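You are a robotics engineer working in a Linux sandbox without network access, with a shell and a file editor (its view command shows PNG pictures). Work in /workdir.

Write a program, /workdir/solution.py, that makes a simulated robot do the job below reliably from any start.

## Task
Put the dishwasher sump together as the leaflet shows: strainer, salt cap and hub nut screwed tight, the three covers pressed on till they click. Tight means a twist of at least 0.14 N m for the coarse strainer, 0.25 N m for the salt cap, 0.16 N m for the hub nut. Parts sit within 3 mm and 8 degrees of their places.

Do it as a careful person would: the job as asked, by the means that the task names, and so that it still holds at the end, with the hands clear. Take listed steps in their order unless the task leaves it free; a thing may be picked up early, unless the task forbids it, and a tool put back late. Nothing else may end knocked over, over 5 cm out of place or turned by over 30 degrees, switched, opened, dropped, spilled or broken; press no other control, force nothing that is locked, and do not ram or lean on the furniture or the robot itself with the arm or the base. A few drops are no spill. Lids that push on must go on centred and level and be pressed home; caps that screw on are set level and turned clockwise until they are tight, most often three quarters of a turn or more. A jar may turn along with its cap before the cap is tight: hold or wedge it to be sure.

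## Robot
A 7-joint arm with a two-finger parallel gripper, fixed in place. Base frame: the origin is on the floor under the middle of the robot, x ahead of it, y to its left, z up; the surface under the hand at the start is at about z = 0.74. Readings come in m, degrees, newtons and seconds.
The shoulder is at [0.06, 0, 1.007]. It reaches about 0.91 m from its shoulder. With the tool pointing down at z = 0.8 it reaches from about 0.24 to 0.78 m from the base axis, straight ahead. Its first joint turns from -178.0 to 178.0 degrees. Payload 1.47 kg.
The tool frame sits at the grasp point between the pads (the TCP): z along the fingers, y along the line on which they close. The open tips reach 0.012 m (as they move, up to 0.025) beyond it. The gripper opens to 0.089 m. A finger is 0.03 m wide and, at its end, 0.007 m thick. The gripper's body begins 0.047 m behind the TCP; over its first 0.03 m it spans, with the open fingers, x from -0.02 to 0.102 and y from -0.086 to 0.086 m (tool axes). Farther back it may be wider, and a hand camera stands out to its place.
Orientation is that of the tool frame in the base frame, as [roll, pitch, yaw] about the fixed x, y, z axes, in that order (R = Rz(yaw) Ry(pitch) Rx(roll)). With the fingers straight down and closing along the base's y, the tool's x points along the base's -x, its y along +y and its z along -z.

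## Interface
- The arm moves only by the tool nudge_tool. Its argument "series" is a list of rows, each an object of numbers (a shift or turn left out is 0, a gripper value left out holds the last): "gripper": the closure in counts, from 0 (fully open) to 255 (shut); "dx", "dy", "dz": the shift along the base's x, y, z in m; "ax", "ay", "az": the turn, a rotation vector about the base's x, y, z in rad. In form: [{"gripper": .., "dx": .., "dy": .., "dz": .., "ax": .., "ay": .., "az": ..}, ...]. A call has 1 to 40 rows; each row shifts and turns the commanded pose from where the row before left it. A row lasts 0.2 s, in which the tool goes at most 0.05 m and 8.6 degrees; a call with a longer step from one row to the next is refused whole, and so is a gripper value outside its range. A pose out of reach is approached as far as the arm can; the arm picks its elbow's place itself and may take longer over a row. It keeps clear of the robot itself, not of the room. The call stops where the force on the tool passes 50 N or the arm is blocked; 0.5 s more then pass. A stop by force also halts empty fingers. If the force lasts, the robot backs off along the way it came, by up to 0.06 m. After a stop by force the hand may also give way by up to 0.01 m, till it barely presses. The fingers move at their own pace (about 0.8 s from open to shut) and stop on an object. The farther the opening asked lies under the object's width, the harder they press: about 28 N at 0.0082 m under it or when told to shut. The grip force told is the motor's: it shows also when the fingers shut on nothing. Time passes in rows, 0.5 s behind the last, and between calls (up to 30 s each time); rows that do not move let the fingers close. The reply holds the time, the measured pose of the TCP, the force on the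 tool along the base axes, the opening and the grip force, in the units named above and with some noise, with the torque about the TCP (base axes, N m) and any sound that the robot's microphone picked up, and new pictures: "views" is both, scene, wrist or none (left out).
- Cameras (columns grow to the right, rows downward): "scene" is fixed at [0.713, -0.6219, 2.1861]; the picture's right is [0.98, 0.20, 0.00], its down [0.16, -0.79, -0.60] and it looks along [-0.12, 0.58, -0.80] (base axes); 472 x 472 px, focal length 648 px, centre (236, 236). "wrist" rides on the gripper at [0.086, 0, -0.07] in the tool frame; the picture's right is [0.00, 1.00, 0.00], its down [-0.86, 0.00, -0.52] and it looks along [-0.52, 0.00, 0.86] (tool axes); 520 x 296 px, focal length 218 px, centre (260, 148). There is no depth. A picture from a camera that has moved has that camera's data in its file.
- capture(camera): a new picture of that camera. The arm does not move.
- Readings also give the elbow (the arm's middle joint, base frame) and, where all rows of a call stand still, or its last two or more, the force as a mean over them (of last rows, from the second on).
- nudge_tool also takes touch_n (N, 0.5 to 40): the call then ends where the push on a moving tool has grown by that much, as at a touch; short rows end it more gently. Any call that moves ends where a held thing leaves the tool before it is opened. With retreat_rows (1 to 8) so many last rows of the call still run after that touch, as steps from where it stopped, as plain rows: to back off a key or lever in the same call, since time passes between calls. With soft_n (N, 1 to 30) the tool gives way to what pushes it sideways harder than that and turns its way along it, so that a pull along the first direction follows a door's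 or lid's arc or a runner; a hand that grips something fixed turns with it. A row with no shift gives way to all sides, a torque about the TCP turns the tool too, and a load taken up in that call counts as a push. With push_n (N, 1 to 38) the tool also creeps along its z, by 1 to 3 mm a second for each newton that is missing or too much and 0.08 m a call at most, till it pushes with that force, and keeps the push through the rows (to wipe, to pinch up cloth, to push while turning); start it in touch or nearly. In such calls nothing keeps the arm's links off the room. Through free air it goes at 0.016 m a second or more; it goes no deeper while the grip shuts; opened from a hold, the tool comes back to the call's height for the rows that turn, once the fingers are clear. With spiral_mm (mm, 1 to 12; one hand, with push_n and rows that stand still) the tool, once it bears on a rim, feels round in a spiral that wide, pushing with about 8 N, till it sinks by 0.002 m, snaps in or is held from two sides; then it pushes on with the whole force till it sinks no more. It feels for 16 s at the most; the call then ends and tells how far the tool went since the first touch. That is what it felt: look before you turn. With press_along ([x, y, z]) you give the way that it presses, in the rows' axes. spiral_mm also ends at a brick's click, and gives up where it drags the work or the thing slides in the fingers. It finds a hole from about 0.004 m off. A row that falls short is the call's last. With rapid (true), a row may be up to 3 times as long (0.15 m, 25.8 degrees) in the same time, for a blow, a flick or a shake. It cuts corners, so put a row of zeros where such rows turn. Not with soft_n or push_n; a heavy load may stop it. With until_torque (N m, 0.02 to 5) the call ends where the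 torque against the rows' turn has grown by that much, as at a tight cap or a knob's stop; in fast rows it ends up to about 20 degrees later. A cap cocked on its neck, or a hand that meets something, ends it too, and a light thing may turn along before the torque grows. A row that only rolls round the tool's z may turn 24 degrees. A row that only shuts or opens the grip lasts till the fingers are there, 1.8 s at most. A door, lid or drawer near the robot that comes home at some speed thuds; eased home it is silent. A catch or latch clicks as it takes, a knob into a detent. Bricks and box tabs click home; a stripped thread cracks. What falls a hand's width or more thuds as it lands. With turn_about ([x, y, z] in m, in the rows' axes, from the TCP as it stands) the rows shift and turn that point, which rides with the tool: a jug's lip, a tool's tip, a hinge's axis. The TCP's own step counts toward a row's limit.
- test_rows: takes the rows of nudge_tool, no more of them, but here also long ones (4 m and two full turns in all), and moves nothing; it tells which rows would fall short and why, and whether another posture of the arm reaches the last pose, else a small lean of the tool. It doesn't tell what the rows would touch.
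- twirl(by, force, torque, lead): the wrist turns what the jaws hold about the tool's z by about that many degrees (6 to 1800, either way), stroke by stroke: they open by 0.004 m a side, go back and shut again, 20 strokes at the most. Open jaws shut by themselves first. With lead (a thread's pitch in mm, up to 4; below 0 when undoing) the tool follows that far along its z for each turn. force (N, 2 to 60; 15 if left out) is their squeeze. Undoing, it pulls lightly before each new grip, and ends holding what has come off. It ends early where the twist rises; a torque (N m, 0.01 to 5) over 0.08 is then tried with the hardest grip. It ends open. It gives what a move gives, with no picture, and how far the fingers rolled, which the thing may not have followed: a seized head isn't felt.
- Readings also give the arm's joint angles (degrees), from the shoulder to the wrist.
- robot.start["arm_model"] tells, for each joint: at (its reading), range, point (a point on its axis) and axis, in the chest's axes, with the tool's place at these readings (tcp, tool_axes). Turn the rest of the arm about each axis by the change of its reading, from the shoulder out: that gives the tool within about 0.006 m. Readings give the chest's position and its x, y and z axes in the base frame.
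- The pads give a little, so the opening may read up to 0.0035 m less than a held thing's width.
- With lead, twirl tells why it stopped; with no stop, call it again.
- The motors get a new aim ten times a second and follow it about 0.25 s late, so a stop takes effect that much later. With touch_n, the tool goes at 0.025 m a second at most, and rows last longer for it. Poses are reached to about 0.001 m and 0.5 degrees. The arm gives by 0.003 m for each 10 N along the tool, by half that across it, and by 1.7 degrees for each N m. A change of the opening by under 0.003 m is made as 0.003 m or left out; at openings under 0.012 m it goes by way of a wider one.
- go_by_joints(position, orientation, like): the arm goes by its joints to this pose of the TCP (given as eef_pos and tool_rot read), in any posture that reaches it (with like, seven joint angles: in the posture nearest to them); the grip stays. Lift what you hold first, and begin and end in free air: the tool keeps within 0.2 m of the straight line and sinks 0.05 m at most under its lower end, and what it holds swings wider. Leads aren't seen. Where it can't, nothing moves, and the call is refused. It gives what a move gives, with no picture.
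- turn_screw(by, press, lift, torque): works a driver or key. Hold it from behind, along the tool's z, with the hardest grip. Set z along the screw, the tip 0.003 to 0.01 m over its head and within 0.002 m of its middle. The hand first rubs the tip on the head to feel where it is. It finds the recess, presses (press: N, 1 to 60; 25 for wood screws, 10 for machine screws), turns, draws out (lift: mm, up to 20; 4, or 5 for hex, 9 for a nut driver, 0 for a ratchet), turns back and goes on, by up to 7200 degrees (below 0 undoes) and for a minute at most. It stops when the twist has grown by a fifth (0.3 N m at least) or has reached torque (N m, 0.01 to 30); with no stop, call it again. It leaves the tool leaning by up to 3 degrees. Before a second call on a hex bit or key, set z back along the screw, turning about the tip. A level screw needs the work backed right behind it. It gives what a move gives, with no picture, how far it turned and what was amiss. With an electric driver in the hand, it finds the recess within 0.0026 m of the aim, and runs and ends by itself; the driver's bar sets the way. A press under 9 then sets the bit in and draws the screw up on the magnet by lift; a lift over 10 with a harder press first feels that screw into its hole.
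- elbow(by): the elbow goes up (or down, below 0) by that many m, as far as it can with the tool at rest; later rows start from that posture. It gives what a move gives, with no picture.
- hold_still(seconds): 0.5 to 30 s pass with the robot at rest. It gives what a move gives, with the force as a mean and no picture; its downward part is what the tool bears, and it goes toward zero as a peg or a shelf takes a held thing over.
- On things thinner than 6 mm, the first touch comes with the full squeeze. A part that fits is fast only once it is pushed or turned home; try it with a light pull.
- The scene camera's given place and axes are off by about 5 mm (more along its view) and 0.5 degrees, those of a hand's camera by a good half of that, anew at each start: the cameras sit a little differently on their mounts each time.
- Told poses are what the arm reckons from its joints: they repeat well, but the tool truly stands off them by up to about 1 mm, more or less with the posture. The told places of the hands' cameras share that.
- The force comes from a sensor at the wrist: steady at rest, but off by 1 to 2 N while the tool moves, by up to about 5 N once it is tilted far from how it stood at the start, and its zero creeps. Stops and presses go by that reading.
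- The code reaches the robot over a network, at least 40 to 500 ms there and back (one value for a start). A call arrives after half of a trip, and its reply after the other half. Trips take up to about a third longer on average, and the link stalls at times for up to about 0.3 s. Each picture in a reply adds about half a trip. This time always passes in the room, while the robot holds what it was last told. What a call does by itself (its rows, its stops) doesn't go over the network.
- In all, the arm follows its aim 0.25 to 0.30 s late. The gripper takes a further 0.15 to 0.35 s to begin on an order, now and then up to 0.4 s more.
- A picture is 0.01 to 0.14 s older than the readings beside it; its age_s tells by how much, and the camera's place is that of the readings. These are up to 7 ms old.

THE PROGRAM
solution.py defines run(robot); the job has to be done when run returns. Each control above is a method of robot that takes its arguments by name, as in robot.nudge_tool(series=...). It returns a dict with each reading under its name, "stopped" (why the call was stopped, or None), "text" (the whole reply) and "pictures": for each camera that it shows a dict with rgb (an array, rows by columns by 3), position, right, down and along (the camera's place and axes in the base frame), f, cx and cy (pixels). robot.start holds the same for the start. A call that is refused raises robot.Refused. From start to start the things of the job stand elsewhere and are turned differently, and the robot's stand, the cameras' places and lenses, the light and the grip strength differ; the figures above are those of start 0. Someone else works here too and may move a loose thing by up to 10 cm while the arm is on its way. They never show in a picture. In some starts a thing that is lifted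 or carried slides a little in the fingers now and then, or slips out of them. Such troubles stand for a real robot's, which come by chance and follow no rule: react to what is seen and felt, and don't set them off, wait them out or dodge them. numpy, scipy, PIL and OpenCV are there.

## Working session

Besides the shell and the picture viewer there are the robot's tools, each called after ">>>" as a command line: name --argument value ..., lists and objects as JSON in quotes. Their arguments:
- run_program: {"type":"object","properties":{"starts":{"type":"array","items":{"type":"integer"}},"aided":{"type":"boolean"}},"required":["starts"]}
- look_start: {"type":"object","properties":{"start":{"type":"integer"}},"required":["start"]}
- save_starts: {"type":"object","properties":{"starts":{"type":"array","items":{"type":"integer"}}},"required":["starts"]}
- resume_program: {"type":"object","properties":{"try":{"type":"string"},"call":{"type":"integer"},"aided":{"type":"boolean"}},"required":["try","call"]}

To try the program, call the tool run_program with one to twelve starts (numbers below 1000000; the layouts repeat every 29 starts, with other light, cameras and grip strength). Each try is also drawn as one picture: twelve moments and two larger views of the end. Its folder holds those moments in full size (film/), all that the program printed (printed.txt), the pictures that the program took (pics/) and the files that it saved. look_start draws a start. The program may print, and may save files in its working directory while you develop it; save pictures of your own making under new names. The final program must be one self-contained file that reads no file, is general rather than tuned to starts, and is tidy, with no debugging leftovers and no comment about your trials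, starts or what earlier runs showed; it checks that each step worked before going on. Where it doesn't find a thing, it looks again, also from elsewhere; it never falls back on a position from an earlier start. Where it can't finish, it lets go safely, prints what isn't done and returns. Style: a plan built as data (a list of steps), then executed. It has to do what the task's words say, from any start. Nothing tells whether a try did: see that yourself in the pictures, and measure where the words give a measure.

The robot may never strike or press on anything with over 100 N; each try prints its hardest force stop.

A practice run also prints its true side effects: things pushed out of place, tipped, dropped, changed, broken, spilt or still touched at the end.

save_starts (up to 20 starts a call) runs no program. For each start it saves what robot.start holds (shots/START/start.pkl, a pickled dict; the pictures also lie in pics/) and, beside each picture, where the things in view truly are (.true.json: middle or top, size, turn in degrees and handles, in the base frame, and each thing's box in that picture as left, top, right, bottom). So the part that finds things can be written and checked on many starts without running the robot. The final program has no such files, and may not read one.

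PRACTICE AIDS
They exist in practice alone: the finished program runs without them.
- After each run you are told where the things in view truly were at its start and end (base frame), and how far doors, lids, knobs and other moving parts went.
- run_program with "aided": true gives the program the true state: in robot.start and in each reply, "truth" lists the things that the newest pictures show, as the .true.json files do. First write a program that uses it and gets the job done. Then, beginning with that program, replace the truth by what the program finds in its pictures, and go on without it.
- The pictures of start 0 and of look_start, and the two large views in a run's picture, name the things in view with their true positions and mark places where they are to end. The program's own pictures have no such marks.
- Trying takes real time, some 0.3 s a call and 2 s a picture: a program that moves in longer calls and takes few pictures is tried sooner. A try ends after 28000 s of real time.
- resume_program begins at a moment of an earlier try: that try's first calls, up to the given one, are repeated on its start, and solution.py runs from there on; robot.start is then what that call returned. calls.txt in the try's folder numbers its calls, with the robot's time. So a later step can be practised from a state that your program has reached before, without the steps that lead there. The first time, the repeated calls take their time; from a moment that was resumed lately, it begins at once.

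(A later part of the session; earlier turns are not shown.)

```bash
cd /workdir && wc -l src/*.py && cat src/k_job.py
```

```text
  118 src/a_head.py
  210 src/b_shapes.py
   63 src/c_parts.py
  206 src/d_vision.py
  169 src/e_arm.py
   63 src/f_bench.py
  183 src/g_world.py
  148 src/h_grips.py
   56 src/i_pilot.py
  165 src/j_scout.py
  398 src/k_job.py
 1779 total


# ------------------------------------------------------------------ the job

@dataclass(frozen=True)
class Step:
    """A part for a seat, and how it is fixed there. Heights are of its foot over the plate, in mm: it enters
    the seat, is lowered to where it is set, and ends at rest. A thread has a lead (mm) and a twist (N m)."""
    part: Part
    seat: str
    fixing: str
    entry: float
    set: float
    rest: float
    lead: float = 0
    twist: float = 0


class Hand:
    """Takes parts up and lets them go."""

    def __init__(self, arm, bench, pilot, scout, planner):
        self.arm, self.bench, self.pilot, self.scout, self.planner = arm, bench, pilot, scout, planner
        self.idle = arm.force

    def approach(self, part, hold, reach):
        """Brings the open fingers over the part, and gives the pose in which to close them; None if it has moved."""
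        before = self.bench.poses[part]
        ahead = reach.tool.into(before.out(part.shape.hub.hull))[:, 2].min()
        #DEV trace('plan', part.name, 'pitch', hold.pitch, hold.pose.p * 1000, hold.cost, reach.cost, reach.opening * 1000)
        self.pilot.travel(reach.tool @ Pose(Z * min(ahead - 0.04, -0.03)), Arm.FULL, reach.angles)
        if not self.scout.is_still_there(part, self.arm.view()):
            return None
        now = self.bench.poses[part]
        R = swing(before.axis, now.axis) @ reach.tool.R
        return Pose(now.p - R @ hold.pose.p, R)

    def grip(self, part, choose):
        """Closes the fingers on the part, in the way that choose gives for it as it lies."""
        arm, pilot = self.arm, self.pilot
        if part not in self.bench.poses:
            self.scout.seek(part)
        hold, reach = choose()
        while (tool := self.approach(part, hold, reach)) is None:
            self.scout.seek(part)
            hold, reach = choose()
        arm.follow([Pose(tool.p + tool.axis * tool.into(arm.aim.p)[2], tool.R)], reach.opening)
        self.idle = arm.force
        beyond = 3 * MM if part.soft else 1.5 * MM * (part.shape.thin and hold.pitch < 1)
        if not arm.follow([tool @ Pose(Z * beyond)], step=0.004, touch_n=4):
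            if arm.pose.into(tool.p)[2] > 2 * MM:
                self.planner.failed.append(tool)
                raise Setback("the fingers met something")
            arm.shift(-tool.axis * max(0, tip_reach(hold.width) - tip_reach(reach.opening)))
        arm.fingers(0, look=True)
        #DEV trace('gripped', arm.pose.into(tool.p) * 1000, arm.opening * 1000, hold.width * 1000, arm.grip, arm.force)
        if not arm.holds_something or not -4 * MM < arm.opening - hold.width < 3 * MM:
            self.planner.failed.append(tool)
            raise Setback("the fingers did not close on it")
        off = (arm.pose.into(self.bench.poses.pop(part).p) - hold.pose.p) * [not part.soft, 0, 1]
        pilot.part, pilot.hold = part, Hold(hold.pose.shifted(off), hold.width)
        self.scout.gauge()

    def prise(self, ring):
        """Gets a slanting fingertip under a ring that fits round its peg, and tips the ring over the peg, the way that it has begun to go."""
        arm, radius, R = self.arm, ring.shape.radius, turn(X, -45) @ tool_axes(0)
        edge, off = np.array([0, 0.012, tip_reach(0.024)]), self.bench.off_peg(self.bench.poses[ring]) / (2 * MM)
        holds = [Hold(Pose(edge - R @ [0, -radius - 3 * MM, -1.8 * MM], R), 0.010)]
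        holds.append(Hold(Pose(np.zeros(3), turn(Z, 180)) @ holds[0].pose, 0.010))
        lies = [(off @ off - np.linalg.norm(off) * off @ pose.R[:, 1], pose) for _, pose in self.planner.as_it_lies(ring, self.bench.poses[ring])]
        ways = [(hold, reach) for hold in holds if (reach := self.planner.reach(ring, hold, lies))]
        if not ways:
            raise Setback("there is no way to get under it")
        hold, reach = min(ways, key=lambda way: way[1].cost)
        if tool := self.approach(ring, hold, reach):
            self.planner.failed.append(reach.tool)
            inward = unit(tool.axis * [1, 1, 0])
            path = [tool.shifted((across * inward + up * Z) * MM) for across, up in ((0, 0), (7, 0), (8, 3.3), (9.5, 6.3), (17, 6.8), (-2, 7.5))]
            arm.follow([tool @ Pose(-0.01 * Z)], 0.024)
            arm.follow(path, step=0.002, touch_n=12)
            self.withdraw()
        self.scout.seek(ring)

    def lift(self):
        """Lifts the part off gently; what weighs more than a part is put back."""
        arm, start, idle = self.arm, self.arm.aim, self.idle
        for _ in range(3):
            up = arm.follow([start.shifted(0.016 * Z)], step=0.004, touch_n=10)
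            heavy = idle[2] - arm.force[2] > 3
            if up or heavy or not arm.holds_something:
                break
        #DEV trace('lifted', up, arm.force - idle)
        if arm.holds_something and (heavy or not up):
            arm.follow([start], step=0.004, touch_n=20)
            self.let_go(min(Arm.FULL, arm.opening + 0.014))
        if not arm.holds_something:
            self.planner.failed.append(start)
            raise Setback("it did not come up")

    def let_go(self, opening):
        pilot = self.pilot
        if pilot.part:
            self.bench.poses[pilot.part], self.scout.sights[pilot.part] = pilot.load, []
            pilot.part = pilot.hold = None
        self.arm.fingers(opening)

    def withdraw(self):
        """Draws the fingers back along themselves, opens them wide and looks."""
        arm = self.arm
        arm.follow([arm.chain.within_reach(arm.aim @ Pose(-0.03 * Z))], step=0.015)
        arm.follow([arm.chain.within_reach(arm.aim @ Pose(-0.025 * Z))], Arm.FULL, look=True)

    def set_aside(self):
        """Puts the held part down within easy reach."""
        arm, pilot, planner, part = self.arm, self.pilot, self.planner, self.pilot.part
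        reach = planner.reach(part, pilot.hold, planner.spare_rests(part, True)) or planner.reach(part, pilot.hold, planner.spare_rests(part, False))
        if reach is None:
            raise Setback("there is no place to put it down")
        pilot.travel(reach.tool.shifted(0.025 * Z), like=reach.angles)
        arm.shift(-0.034 * Z, step=0.002, touch_n=4)
        self.let_go(reach.opening)
        self.withdraw()

    def bear_down(self, most, done):
        """Presses straight down, harder and harder, eases off again, and tells whether that got it done."""
        arm, top, idle = self.arm, self.arm.pose.p[2], self.arm.force
        for _ in range(14):
            push = arm.force - idle
            if done() or push[2] > most or self.pilot.part and top - arm.pose.p[2] > 6 * MM:
                break
            arm.shift((0.25 * push * [1, 1, 0] - 2.5 * Z) * MM)
            #DEV trace('push', (arm.pose.p[2] - top) * 1000, arm.force, arm.sounds)
        success = done()
        arm.follow([arm.pose])
        return success


class Fitter:
    """Carries out the steps."""
    TRIES, STRAIGHT, HANDY = 8, 3, 50

    def __init__(self, robot):
        self.arm, self.bench = Arm(robot), Bench(Sump())
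        self.pilot, self.planner = Pilot(self.arm, self.bench), Planner(self.arm.chain, self.bench)
        self.scout = Scout(self.arm, self.bench, self.pilot)
        self.hand = Hand(self.arm, self.bench, self.pilot, self.scout, self.planner)
        self.tight = False

    def rests(self, step):
        home = self.bench.seat(step.seat).shifted(Z * step.set * MM)
        yaws = span(180, 7.5)[1:] if step.part.shape.hub is step.part.shape else (0, 180)
        higher = (0, 3, 6) if step.part.soft or step.fixing == "lay" and step.entry > step.set + 10 else (0,)
        return [(more / 3, home @ Pose(Z * more * MM, turn(Z, yaw))) for yaw in yaws for more in higher]

    def height(self, step, pose):
        return self.bench.seat(step.seat).into(pose.p)[2] / MM

    def sits(self, step, pose, highest):
        """Whether the pose is level on the seat, and not over this height."""
        x, y, z = self.bench.seat(step.seat).into(pose.p) / MM
        level = pose.tilt < 7 or isinstance(step.part.shape, Ball)
        return np.hypot(x, y) < 3 and level and step.rest - 4 < z < highest + 3

    def is_set(self, step):
        pose = self.bench.poses.get(step.part)
        return pose is not None and self.sits(step, pose, step.rest if step.fixing == "lay" else step.set)

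    def choose(self, step):
        """A grip with which to set the part in and fasten it; else one with which to stand it or lay it within easy reach."""
        planner, part, rests = self.planner, step.part, self.rests(step)
        for _ in range(4):
            if part.soft and self.bench.is_round_peg(self.bench.poses[part]):
                self.hand.prise(part)
                continue
            way = (step.lead and planner.transfer(part, rests, 3, self.STRAIGHT)
                   or planner.transfer(part, rests, 9, self.HANDY) or planner.transfer(part, planner.spare_rests(part, True))
                   or planner.transfer(part, rests) or planner.transfer(part, planner.spare_rests(part, False)))
            if way:
                return way
            self.scout.seek(part)
        raise Setback("there is no way to take it")

    def choose_straight(self, step):
        part = step.part
        way = self.planner.transfer(part, self.planner.as_it_lies(part, self.bench.poses[part]), pitch=self.STRAIGHT)
        if way is None or not self.is_set(step):
            raise Setback("it cannot be taken from above")
        return way

    def fetch(self, step):
        """Gets the part into the hand in such a way that it can be set in, and gives that Reach."""
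        for _ in range(5):
            if not self.pilot.part:
                self.hand.grip(step.part, lambda: self.choose(step))
                self.hand.lift()
            reach = self.pilot.hold.pitch < self.HANDY and self.planner.reach(step.part, self.pilot.hold, self.rests(step))
            if reach:
                return reach
            self.hand.set_aside()
            self.scout.seek(step.part)
        raise Setback("it cannot be taken the right way")

    def line_up(self, step):
        """Brings the part over its seat by eye, and gives the height at which to let it go and the opening for that."""
        for _ in range(4):
            reach = self.fetch(step)
            home = reach.tool @ self.pilot.hold.pose
            low, planned = self.height(step, home), self.bench.seat(step.seat).p
            self.pilot.travel(reach.tool.shifted(Z * (step.entry + 16 - low) * MM), like=reach.angles)
            slid = self.scout.gauge(carried=True)
            if not self.scout.sight_sump():
                self.scout.check_sump()
            elif not slid and np.linalg.norm(self.bench.seat(step.seat).p - planned) < 5 * MM:
                break
        else:
            raise Setback("it cannot be lined up with its seat")
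        over = Pose(self.bench.seat(step.seat).p + Z * (step.entry + 4) * MM, home.R)
        self.arm.follow([over @ self.pilot.hold.pose.inverse()], step=0.005)
        #DEV keep('over', name=step.part.name, seat=over.p, load=self.pilot.load)
        return low, reach.opening

    def set_in(self, step, low):
        """Lowers the part by touch, and feels round for the way in where it meets a rim."""
        arm, pilot = self.arm, self.pilot
        for attempt in range(3):
            arm.shift(Z * (low - 4 * (step.fixing != "lay") - self.height(step, pilot.load)) * MM, step=0.002, touch_n=4)
            height = self.height(step, pilot.load)
            #DEV trace('down', step.part.name, height, (pilot.load.p - self.bench.seat(step.seat).p)[:2] * 1000, arm.force)
            if not arm.holds_something:
                raise Setback("it slipped out of the fingers")
            if np.linalg.norm(self.bench.seat(step.seat).into(pilot.load.p)[:2]) > 4 * MM:
                break
            threaded_on = step.fixing == "lay" and height < step.entry - 3
            if height < low + 2.5 or threaded_on and attempt:
                return
            if threaded_on:
                arm.shift(0.7 * MM * unit(arm.force * [1, 1, 0]))
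            elif attempt < 2:
                arm.send([{}] * 5, arm.aim, push_n=8, spiral_mm=3, press_along=[0, 0, -1])
        raise Setback("it does not go onto its seat")

    def slip_on(self, step, low):
        """Hooks the ring's far side over the neck, draws it snug against that, and brings the near side down."""
        load, hold = self.pilot.load, self.pilot.hold
        level = Pose(self.bench.seat(step.seat).p + Z * low * MM, load.R)
        near = unit((self.arm.pose.out(Z * tip_reach(hold.width)) - load.p) * [1, 1, 0])
        R = turn(np.cross(near, Z), 1.15 * (low - 3))
        tipped = Pose(level.p + 0.022 * (near - R @ near), R @ level.R)
        path = [tipped.shifted((out * near + up * Z) * MM) for out, up in ((-6, 14), (-6, 3), (2, 3))] + [level.shifted(2.5 * MM * near)]
        self.arm.follow([pose @ hold.pose.inverse() for pose in path], step=0.002, touch_n=8)
        #DEV trace('slipped on', self.height(step, self.pilot.load), self.arm.force, self.arm.opening * 1000)

    def tamp(self, step, gap, most, done):
        """Presses on top of the part with the fingertips this far apart, and tells whether that got it done."""
        hold = Hold(Pose(Z * (tip_reach(gap) + step.part.shape.height), tool_axes(0)), gap)
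        rest = self.bench.seat(step.seat).shifted(Z * step.rest * MM)
        reach = self.planner.reach(step.part, hold, self.planner.as_it_lies(step.part, rest))
        if reach is None:
            raise Setback("there is no way to press it")
        self.planner.failed.append(reach.tool)
        self.pilot.travel(reach.tool.shifted(0.028 * Z), gap, reach.angles)
        self.arm.shift(-0.031 * Z, step=0.002, touch_n=4)
        return self.hand.bear_down(most, lambda: done(self.height(step, self.arm.pose @ hold.pose)))

    def clicked(self, *_):
        return any("snap" in sound or "click" in sound for sound in self.arm.sounds)

    def lay(self, step, opening):
        self.hand.let_go(opening)

    def smooth(self, step, opening):
        """Lets the ring fall over its neck, and runs the fingertips down beside the neck till they feel it lie flat."""
        self.hand.let_go(opening)
        self.hand.withdraw()
        self.tamp(step, 0.046, 16, lambda height: height < step.rest + 1.5)

    def press(self, step, opening):
        """Presses the cover on: in the grip if it is held straight, else with the shut fingertips."""
        if self.pilot.part and self.pilot.hold.pitch < 10:
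            self.hand.bear_down(24, self.clicked)
        self.hand.let_go(opening)
        if not self.clicked():
            self.hand.withdraw()
            self.tamp(step, 0.004, 32, self.clicked)

    def screw(self, step, opening):
        """Turns the part clockwise till it is tight."""
        arm, pilot = self.arm, self.pilot
        if pilot.part and pilot.hold.pitch > self.STRAIGHT:
            self.hand.let_go(opening)
            self.hand.withdraw()
        if not pilot.part:
            self.hand.grip(step.part, lambda: self.choose_straight(step))
        for _ in range(5):
            before = arm.pose.p[2]
            arm.twirl(by=720, force=20, torque=step.twist + 0.13, lead=step.lead)
            #DEV trace('twirled', self.height(step, pilot.load), arm.force)
            if arm.stopped:
                break
            if before - arm.pose.p[2] < 0.6 * step.lead * MM and self.height(step, pilot.load) > step.set - step.lead:
                arm.fingers(0)
                raise Setback("the thread does not take")
        self.tight = "torque asked" in (arm.stopped or "")
        self.hand.let_go(opening)

    def confirm(self, step):
        """Looks whether the part has ended where it belongs, from further sides if need be, and checks that it is fast."""
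        self.hand.withdraw()
        self.scout.sight_sump()
        scout, seat, part = self.scout, self.bench.seat(step.seat), step.part
        heights = np.arange(step.rest - 2, step.entry + 3, 0.5) * MM
        pose = scout.on_seat(part, [self.arm.view()], seat, heights)
        if not (pose and self.sits(step, pose, step.rest)):
            scout.sights[part] = scout.look_about(seat.p + Z * step.rest * MM, 0.2)
            pose = scout.on_seat(part, scout.sights[part], seat, heights)
        if pose is None:
            scout.seek(part)
            raise Setback("it is not on its seat")
        self.bench.poses[part] = pose
        if not self.sits(step, pose, step.rest):
            raise Setback("it is not home")
        if step.fixing == "press" and not self.clicked() or step.fixing == "screw" and not self.tight:
            raise Setback("it is not fast")
        self.bench.poses[part] = Pose(seat.p + Z * step.rest * MM, swing(pose.axis, Z) @ pose.R)
        if step.fixing in ("press", "screw"):
            self.bench.sump.caps[step.seat] = part.shape, self.bench.sump.seat(step.seat) + Z * step.rest * MM

    def recover(self):
        """After a setback: backs the hand out, and looks for the part if it has lost it."""
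        arm, lost = self.arm, self.pilot.part
        if lost and arm.holds_something:
            arm.shift(0.02 * Z, step=0.004, touch_n=10)
            return
        self.hand.let_go(min(Arm.FULL, arm.opening + 0.014))
        self.hand.withdraw()
        if lost:
            self.scout.seek(lost)

    def carry_out(self, step):
        self.arm.sounds.clear()
        for attempt in range(self.TRIES):
            try:
                if attempt:
                    self.recover()
                opening = Arm.FULL
                if not self.is_set(step):
                    low, opening = self.line_up(step)
                    (self.slip_on if step.part.soft else self.set_in)(step, low)
                getattr(self, step.fixing)(step, opening)
                return self.confirm(step)
            except Setback as trouble:
                print(f"{step.part.name}: {trouble}")
                #DEV trace('SETBACK', step.part.name, trouble)
        raise Stuck(f"the {step.part.name} could not be fitted")

    def stand_clear(self):
        """Puts down what the hand still holds, and takes the hand up and away."""
        arm = self.arm
        if self.pilot.part and arm.holds_something:
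            try:
                self.hand.set_aside()
            except Setback:
                arm.shift(-0.2 * Z, step=0.004, touch_n=4)
        self.hand.let_go(Arm.FULL)
        arm.follow([self.pilot.raised(arm.aim, 1.02)], touch_n=10)


PLAN = [
    Step(IMPELLER, "pump", "lay", entry=21, set=1, rest=0),
    Step(FLOAT, "float", "lay", entry=30, set=1, rest=0),
    Step(BALL, "valve", "lay", entry=8, set=3, rest=0),
    Step(PUMP_COVER, "pump", "press", entry=24, set=1.5, rest=0),
    Step(DOME, "float", "press", entry=30, set=1.5, rest=0),
    Step(VALVE_CAP, "valve", "press", entry=20, set=1.5, rest=0),
    Step(SEAL, "salt", "smooth", entry=15.2, set=16, rest=0),
    Step(MESH, "filter", "lay", entry=13, set=1, rest=0),
    Step(SALT_CAP, "salt", "screw", entry=15.2, set=10, rest=4, lead=2, twist=0.25),
    Step(STRAINER, "filter", "screw", entry=38, set=5, rest=1, lead=4, twist=0.14),
    Step(BEARING, "tower", "lay", entry=104, set=64.5, rest=63.5),
    Step(SPRAY_ARM, "tower", "lay", entry=104, set=69.5, rest=68.5),
    Step(WASHER, "tower", "lay", entry=104, set=88.5, rest=86.5),
    Step(NUT, "tower", "screw", entry=104, set=102, rest=91, lead=2, twist=0.16),
]


def run(robot):
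    fitter, todo = Fitter(robot), list(PLAN)
    try:
        #DEV todo = todo[resume(fitter) or 0:]
        fitter.scout.survey([step.part for step in PLAN])
        while todo:
            #DEV checkpoint(fitter, PLAN.index(todo[0]))
            fitter.carry_out(todo[0])
            todo.pop(0)
    except (Setback, Stuck) as trouble:
        print(f"Stopped, as {trouble}. Not done: {', '.join(step.part.name for step in todo)}.")
        #DEV trace('STUCK', trouble)
    fitter.stand_clear()
```

```bash
cd /workdir && cat src/h_grips.py src/g_world.py
```

```text
# ------------------------------------------------------------------ choosing grips

def hand_balls(opening):
    """Balls (x, y, z, radius) that outline the hand, in the tool frame."""
    tip, half = tip_reach(opening) / MM, opening / 2 / MM
    finger = [(x, half + y, tip + z, 0) for z, thick in ((0, 7), (-6, 8.5), (-14, 10.5), (-28, 12), (-44, 14))
              for y in (0, thick) for x in (-15, -7.5, 0, 7.5, 15)]
    side = np.array(finger + [(0, half + 11, tip - 56, 17), (0, 0.7 * half + 35, -68, 20), (0, 28, -67, 20), (0, 22, -100, 34)])
    middle = [(0, 0, -67, 20), (0, 0, -135, 48), (0, 0, -175, 45), (0, 0, -215, 45), (92, 0, -82, 24), (60, 0, -108, 20), (-45, 0, -105, 27)]
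    return np.vstack([side, side * [1, -1, 1, 1], middle]) * MM


def placed(balls, p, R):
    """The balls in each of the frames with origins p and axes R."""
    centres = balls[:, :3] @ np.swapaxes(R, -1, -2) + p[..., None, :]
    return np.concatenate([centres, np.broadcast_to(balls[:, 3:], centres.shape[:-1] + (1,))], -1)


@dataclass
class Hold:
    """A way to hold a part: its pose in the tool frame, its width there, and how poor a way it is."""
    pose: Pose
    width: float
    cost: float = 0.0

    @property
    def pitch(self):
        return angle_between(self.pose.axis, -Z)


@dataclass
class Reach:
    """Where the tool is, how far open and at which joint angles, to take a part or let it go."""
    tool: Pose
    opening: float
    cost: float
    angles: np.ndarray = None


def wall_holds(ring):
    """A soft ring stays round only if it is taken by its wall; one that lies aslant, well down over its high side."""
    wall, holds = 9.5 * MM, []
    for side in (1, -1):
        for slant, depth, cost in ((0, -0.8, 0), (10, 0.5, 2), (14, 1.5, 0.5), (18, 1.5, 0), (18, 0.5, 2.5)):
            R = turn(X, side * slant)
            inner_tip = np.array([0, side * wall / 2, tip_reach(wall) - depth * MM])
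            holds.append(Hold(Pose(inner_tip + R @ Y * side * (ring.radius - wall), R @ tool_axes(0)), wall, cost))
    return holds


@cache
def holds_of(part):
    """The ways to hold the part with the fingers closing across its axis, the best first."""
    found = wall_holds(part.shape) if part.soft else []
    for band in part.bands:
        radius, low, high = np.multiply(band, MM)
        tip, line = tip_reach(2 * radius), np.linspace(low, high, 25)[:, None] * Z
        body = hand_balls(2 * radius)
        body = body[body[:, 3] > 0]
        for pitch, depth, aside in grid(span(180, 7.5)[1:], [-4, -1, 1, 2.5, 4, 6, 8, 11, 14], span(12, 4)):
            R = turn(Y, pitch) @ tool_axes(0)
            pose = Pose(np.array([aside * MM, 0, tip - depth * MM]) - R[:, 2] * (low + high) / 2, R)
            x, _, z = pose.out(line).T
            pressed = np.clip((tip - z) / (4 * MM), 0, 1) * (z > tip - 30 * MM) * np.clip((14 * MM - abs(x)) / (3 * MM), 0, 1)
            share = min(1.0, pressed.mean() * (high - low) / min(high - low, 18 * MM))
            hx, hy, hz = pose.out(part.shape.hub.hull).T
            in_the_way = ((abs(hy) > radius + 0.4 * MM) & (abs(hx) < 16 * MM) & (hz < tip + 1.2 * MM)).any()
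            if share > 0.3 and not in_the_way and (part.shape.distance(pose.into(body[:, :3])) - body[:, 3]).min() > 5 * MM:
                off_centre = pressed @ x / pressed.sum() / (9 * MM)
                found.append(Hold(pose, 2 * radius, min(abs(pitch), 60) ** 2 / 1200 + abs(pitch) / 60 + 4 * (1 - share) ** 2 + off_centre ** 2))
    return sorted(found, key=lambda hold: hold.cost)


class Planner:
    """Finds holds with which the arm reaches a part both where it lies and where it is to go."""

    def __init__(self, chain, bench):
        self.chain, self.bench = chain, bench
        self.failed = []

    @staticmethod
    def as_it_lies(part, pose):
        """The part's pose turned about its own axis in all ways that the fingers can take, as (cost, pose).
        Fingers that close askew on the spray arm's hub turn it a little."""
        if part.shape.hub is part.shape:
            return [(0.0, pose @ Pose(np.zeros(3), turn(Z, yaw))) for yaw in span(180, 7.5)[1:]]
        return [(abs(skew) / 20 + max(0, abs(skew) - 10) / 4, pose @ Pose(np.zeros(3), turn(Z, yaw + skew))) for yaw in (0, 180) for skew in span(45, 5)]

    def reach(self, part, hold, rests, lying=None, limit=np.inf):
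        """The best Reach for the hold on the part in one of the rests, which are (cost, pose); or None."""
        if not rests:
            return None
        back = hold.pose.inverse()
        cost, R = np.array([cost for cost, _ in rests]), np.array([pose.R for _, pose in rests])
        p, R = np.array([pose.p for _, pose in rests]) + R @ back.p, R @ back.R
        slack, roll = self.chain.slack(p, R[..., 2]), abs(self.chain.roll(p, R))
        cost = cost + (roll / 130) ** 2 + np.clip(1 - slack / 0.015, 0, 1) + np.clip(R[:, 2, 2] + 0.7, 0, 1) * 6
        for tool in self.failed:
            cost += 3 * (np.linalg.norm(p - tool.p, axis=1) < 0.015) * (R[..., 1] @ tool.R[:, 1]) ** 8
        keep = (slack > 0) & (roll < 145) & (R[:, 2, 2] < -0.35) & (cost < limit)
        if not keep.any():
            return None
        p, R, cost = p[keep], R[keep], cost[keep]
        winged = lying is not None and part.shape.hub is not part.shape
        found = []
        for spare, extra in ((0.044, 0.0), (0.014, 0.1)) if winged else ((0.014, 0.0), (0.007, 0.7)):
            opening = min(hold.width + spare, Arm.FULL)
            shut, wide = hand_balls(hold.width), hand_balls(opening)
            balls = placed(np.vstack([shut, wide] + [wide - [0, 0, back, 0] for back in (0.015, 0.04)]), p, R)
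            surfaces = (self.bench.to_surfaces(balls[..., :3]) - np.where(balls[..., 3] > 0, balls[..., 3] + 4 * MM, 0)).min(1)
            things = (self.bench.to_things(balls[..., :3], part) - balls[..., 3]).min(1)
            if winged:
                things = np.minimum(things, (part.shape.distance(lying.into(balls[:, len(shut):, :3])) - balls[:, len(shut):, 3]).min(1) + 3 * MM)
            total = cost + extra + 2 * np.clip(1 - surfaces / (4 * MM), 0, 1) ** 2 + 3 * np.clip(1 - things / (12 * MM), 0, 1) ** 2
            found += [Reach(Pose(p[k], R[k]), opening, total[k]) for k in np.flatnonzero((surfaces > 0.5 * MM) & (things > MM) & (total < limit))]
        for reach in sorted(found, key=lambda reach: reach.cost)[:4]:
            reach.angles = self.chain.solve(reach.tool)
            if reach.angles is not None and self.bench.room(self.chain.spheres(reach.angles), part) > 0.01:
                if all(self.chain.solve(near, reach.angles, plain=False) is not None for near in (reach.tool @ Pose(-0.07 * Z), reach.tool.shifted(0.06 * Z))):
                    return reach
        return None

    def transfer(self, part, rests, limit=np.inf, pitch=np.inf):
        """The best way to take the part to one of the rests, under a cost and a pitch, as (Hold, Reach); or None."""
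        best, pose = None, self.bench.poses[part]
        lies = self.as_it_lies(part, pose)
        for hold in holds_of(part):
            take = hold.cost < limit and hold.pitch < pitch and self.reach(part, hold, lies, pose, limit - hold.cost)
            give = take and self.reach(part, hold, rests, None, limit - hold.cost - take.cost)
            if give:
                best, limit = (hold, take), hold.cost + take.cost + give.cost - 0.1
        return best

    def spare_rests(self, part, upright):
        """Rests on a board within easy reach: standing, or lying with the top towards the robot."""
        spots, room = self.bench.free_spots(part)
        order = np.argsort(np.abs(self.chain.radius(spots) - 0.48) / 0.1 - np.minimum(room, 0.05) / 0.02)
        shape, rests = part.shape, []
        for spot in spots[order[:9:4]]:
            if upright:
                turns = [turn(Z, yaw) for yaw in range(0, 360, 15)]
            else:
                turns = [turn(Z, self.chain.bearing(spot) + 180 + yaw) @ turn(Y, tilt) @ turn(Z, roll)
                         for tilt in shape.topples()[:1] for yaw in span(45, 22.5) for roll in (0, 180)]
            poses = [self.bench.settled(shape, Pose(spot - R @ shape.middle, R)) for R in turns]
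            rests += [(drop / 2, pose.shifted(Z * (1 + drop) * MM)) for pose in poses for drop in (0, 5)]
        return rests

# ------------------------------------------------------------------ what is where

class Bench:
    """The things on the table, as far as they are known."""
    PEG, ASLANT = 0.009, 18

    def __init__(self, sump, sump_pose=None, boards=(), leaflet=None):
        self.sump, self.sump_pose, self.boards, self.leaflet = sump, sump_pose, boards, leaflet
        self.poses, self.misses = {}, []

    def seat(self, name):
        return self.sump_pose @ Pose(self.sump.seat(name))

    def is_at_a_seat(self, pose):
        return pose.tilt < 9 and any(np.hypot(*self.seat(name).into(pose.p)[:2]) < 4 * MM for name in Sump.SEATS)

    def off_peg(self, pose):
        """The level way from the seal's peg to the pose."""
        ways = [(pose.p - place.out([*Board.PEGS[0][:2], 0] * np.array(MM))) * [1, 1, 0] for board, place in self.boards if len(board.knobs) > 1]
        return ways[0] if ways else X

    def is_round_peg(self, pose):
        return np.linalg.norm(self.off_peg(pose)) < 0.012 and pose.tilt < 12

    def showing(self, part, pose):
        return part.sunk if part.sunk and self.is_at_a_seat(pose) else part.shape

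    def to_surfaces(self, points):
        """How far the points are from the table, the boards and the sump."""
        d = np.minimum(points[..., 2] - TABLE, self.sump.distance(self.sump_pose.into(points)))
        for board, pose in self.boards:
            d = np.minimum(d, board.distance(pose.into(points)))
        return d

    def to_things(self, points, but=None):
        """How far the points are from the leaflet and from all parts but one."""
        d = Leaflet().distance(self.leaflet.into(points)) - 3 * MM
        low, high = points.reshape(-1, 3).min(0), points.reshape(-1, 3).max(0)
        for part, pose in self.poses.items():
            if part is not but and box_distance(pose.out(part.shape.middle), low, high) < part.shape.extent + 0.08:
                d = np.minimum(d, part.shape.distance(pose.into(points)))
        return d

    def room(self, balls, but=None):
        """The least gap between the balls (x, y, z, radius) and anything."""
        return (np.minimum(self.to_surfaces(balls[..., :3]), self.to_things(balls[..., :3], but)) - balls[..., 3]).min(-1)

    def off_board(self, points):
        """The level way from the nearest board to each point."""
        ways = []
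        for _, board in self.boards:
            local = board.into(points) * [1, 1, 0]
            ways.append((local - np.clip(local, [-Board.HALF[0], -Board.HALF[1], 0], [*Board.HALF, 0])) @ board.R.T)
        return np.take_along_axis(np.array(ways), np.linalg.norm(ways, axis=-1).argmin(0)[None, ..., None], 0)[0]

    def on_plate(self, points):
        return (np.abs(self.sump_pose.into(points)[..., :2]) < Sump.HALF).all(-1)

    def ground(self, points):
        return TABLE + np.maximum(Board.THICK * (np.abs(self.off_board(points)).sum(-1) == 0), Sump.PLATE * self.on_plate(points))

    def standing(self, shape, points):
        """How the shape stands with its foot over each point: flat, or propped on a board's edge. Gives the
        foot's place and the tilt as a rotation vector."""
        way = self.off_board(points)
        gap, tilt = np.linalg.norm(way, axis=1), 0.3
        for _ in range(3):
            tilt = np.arcsin(Board.THICK / np.maximum(shape.foot + gap / np.cos(tilt), 1.4 * Board.THICK))
        tilt *= (gap > 0) & (gap < shape.foot - MM) & ~self.on_plate(points)
        return np.column_stack([points[:, :2], self.ground(points) + shape.foot * np.sin(tilt)]), np.cross(Z, unit(way)) * tilt[:, None]

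    def settled(self, shape, pose):
        """The pose, raised or lowered till the shape rests on the table or a board."""
        hull = pose.out(shape.hull)
        return pose.shifted(Z * (self.ground(hull) - hull[:, 2]).max())

    def free_spots(self, part):
        """Places on the boards where the part can be put down, each with how far it is from the next thing."""
        spots = np.vstack([pose.out(flat_grid(0.12, 0.02) + Z * Board.THICK) for _, pose in self.boards])
        rim = spots[:, None] + np.vstack([ring_edges(share * (part.shape.extent + 0.008), 0.006)[:, :3] for share in (0.5, 1)])
        level = (self.to_surfaces(rim) > 0.0055).all(1) & (self.ground(rim) == TABLE + Board.THICK).all(1)
        room = self.to_things(rim, part).min(1)
        return spots[level & (room > 0.005)], room[level & (room > 0.005)]

    def merit(self, part, views, pose, expected=False):
        """How well the part in this pose explains the views, from 0 to 1. A glint may take the colour
        from a part, so where it is expected it need only look other than bare wood."""
        shape = self.showing(part, pose)
        tint, wood = (tinted(views, paint, pose.out(shape.skin), np.zeros((1, 3)))[0] for paint in (part.paint, WOOD))
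        return agreement(views, shape, pose) * np.sqrt(min(1.0, max(tint / 0.7, expected * (1 - 2 * wood))))

    def clashes(self, part, pose):
        """Whether the part would stand in the wall of a collar."""
        return (self.sump.distance(self.sump_pose.into(pose.out(part.shape.hull) + MM * Z)) < -0.3 * MM).mean() > 0.03

    def refined(self, part, views, pose, expected=False):
        """The resting pose near this one that fits the views best, as (merit, pose)."""
        shape, views = self.showing(part, pose), facing(views, pose.out(part.shape.middle), 5)
        if expected and self.is_at_a_seat(pose):
            pose = fit(views, shape, pose, (2, 2, 1, 3, 3, 5))
            return self.merit(part, views, pose, expected), pose
        free = fit(views, shape, pose, (5, 5, 3, 7, 7, 5))
        middle, level = free.out(shape.middle), swing(free.axis, Z) @ free.R
        floors = [TABLE, TABLE + Board.THICK, TABLE + Sump.PLATE] + [TABLE + Board.THICK + self.PEG] * shape.thin
        poses = [fit(views, shape, Pose(np.array([*middle[:2], floor]), level), (5, 5, 0.2, 0, 0, 5), reaches=(3, 2, 1.5, 1.5))
                 for floor in floors if free.tilt < max(9, shape.least_tilt) and abs(middle[2] - shape.middle[2] - floor) < 5.5 * MM]
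        found = [(self.merit(part, views, flat, expected), flat) for flat in poses]
        if free.tilt > shape.least_tilt or not found:
            afloat = abs(self.settled(shape, free).p[2] - free.p[2]) > 6 * MM
            found.append((self.merit(part, views, free, expected) - 0.03 - 0.1 * afloat, free))
        merit, pose = max(found, key=lambda item: item[0])
        if part.soft and 12 <= pose.tilt < 25 and np.linalg.norm(self.off_peg(pose)) < 0.03:
            pose = self.settled(shape, Pose(pose.p, turn(unit(np.cross(Z, pose.axis)), self.ASLANT - pose.tilt) @ pose.R))
        return merit, pose

    def spots(self, part, views, points, step):
        """Rough poses of the part standing over the points, the likeliest first."""
        shape = part.shape
        feet, tilts = self.standing(shape, points)
        if shape.thin:
            pegs = feet[feet[:, 2] == TABLE + Board.THICK] + Z * self.PEG
            feet, tilts = np.vstack([feet, pegs]), np.vstack([tilts, 0 * pegs])
        free = self.to_things(feet + shape.middle, part) > min(0.5 * shape.radius, shape.height)
        feet, tilts = feet[free], tilts[free]
        _, group = np.unique(np.column_stack([np.floor(feet[:, :2] / 0.06), self.on_plate(feet), np.round(tilts / 0.17)]), axis=0, return_inverse=True)
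        found = []
        for k in range(group.max(initial=-1) + 1):
            pose = Pose(feet[group == k].mean(0), spin(tilts[group == k].mean(0)))
            shifts, near = feet[group == k] - pose.p, facing(views, pose.p, 4)
            tint = tinted(near, part.paint, pose.out(shape.hub.skin), shifts)
            if tint.max() > 0.25:
                shifts, tint = shifts[tint > 0.25], np.minimum(tint[tint > 0.25], 0.7)
                score = match(near, shape.hub, pose, shifts, step / 3) + 0.6 * tint
                found.append((score.max(), pose.shifted(shifts[score.argmax()])))
        best = []
        for _, pose in sorted(found, key=lambda item: -item[0]):
            if all(np.linalg.norm(pose.p - other.p) > 8 * MM for other in best):
                best.append(pose)
        return best

    def other_ways(self, part, views, pose, step):
        """Rough poses of the part at this spot that are not plain standing: turned, or toppled."""
        shape, views = part.shape, facing(views, pose.p, 4)
        if shape.hub is not shape:
            poses = [Pose(pose.p, turn(Z, yaw) @ turn(Y, slope) @ turn(X, roll)) for yaw in range(0, 180, 3) for slope, roll in ((0, 0), (6, 0), (-6, 0))]
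            return [pose for _, pose in search(views, shape, poses, grid(span(0.004, 0.002), span(0.004, 0.002), span(0.004, 0.004)), step / 3)[:3]]
        middle, found = pose.out(shape.middle), []
        for tilt in shape.topples() + [self.ASLANT] * part.soft:
            turns = [turn(Z, yaw) @ turn(Y, tilt) for yaw in range(0, 360 if tilt < 180 else 1, 12)]
            poses = [self.settled(shape, Pose(middle - R @ shape.middle, R)) for R in turns]
            found += search(views, shape, poses, grid(span(0.021, step), span(0.021, step), np.array([-0.008, -0.004, 0]) + 0.004 * part.soft), step / 3)[:2]
        return [pose for _, pose in found]

    def locate(self, part, views, points, step):
        """The part's likeliest pose over the points, as (merit, pose)."""
        spots = self.spots(part, views, points, step)
        found = [self.refined(part, views, pose) for pose in spots[:6] if part.shape.hub is part.shape]
        for spot in spots[:6 if part.shape.hub is not part.shape else 2]:
            if all(merit < 0.8 for merit, _ in found):
                found += [(merit - 0.05, pose) for merit, pose in (self.refined(part, views, way) for way in self.other_ways(part, views, spot, step))]
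        misses = [place for missed, place in self.misses if missed is part]
        found = [(merit - 0.25 * self.clashes(part, pose) - 0.15 * sum(np.linalg.norm(pose.p - place) < 0.012 for place in misses), pose) for merit, pose in found]
        return max(found, key=lambda item: item[0], default=(0.0, None))

    def carry(self, old, new, half):
        """Notes that the parts on a plate of this size have gone along with it."""
        self.poses.update({part: new @ old.inverse() @ pose for part, pose in self.poses.items() if (np.abs(old.into(pose.p)[:2]) < half).all()})

    def move_sump(self, pose):
        self.carry(self.sump_pose, pose, Sump.HALF)
        self.sump_pose = pose

    def follow_boards(self, views):
        """Notes where the views show a board to have been pushed to."""
        for k, (board, old) in enumerate(self.boards):
            near = [view for view in views if view.shows(old.out(board.edges(old.p)[:, :3])).mean() > 0.5]
            if near:
                pose = board_near(near, board, old)
                #DEV trace('board', agreement(near, board, old), agreement(near, board, pose), (pose.p - old.p) * 1000, twist_between(pose, old))
                if agreement(near, board, pose) > agreement(near, board, old) + 0.1:
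                    self.carry(old, pose, Board.HALF)
                    self.boards[k] = board, pose
```

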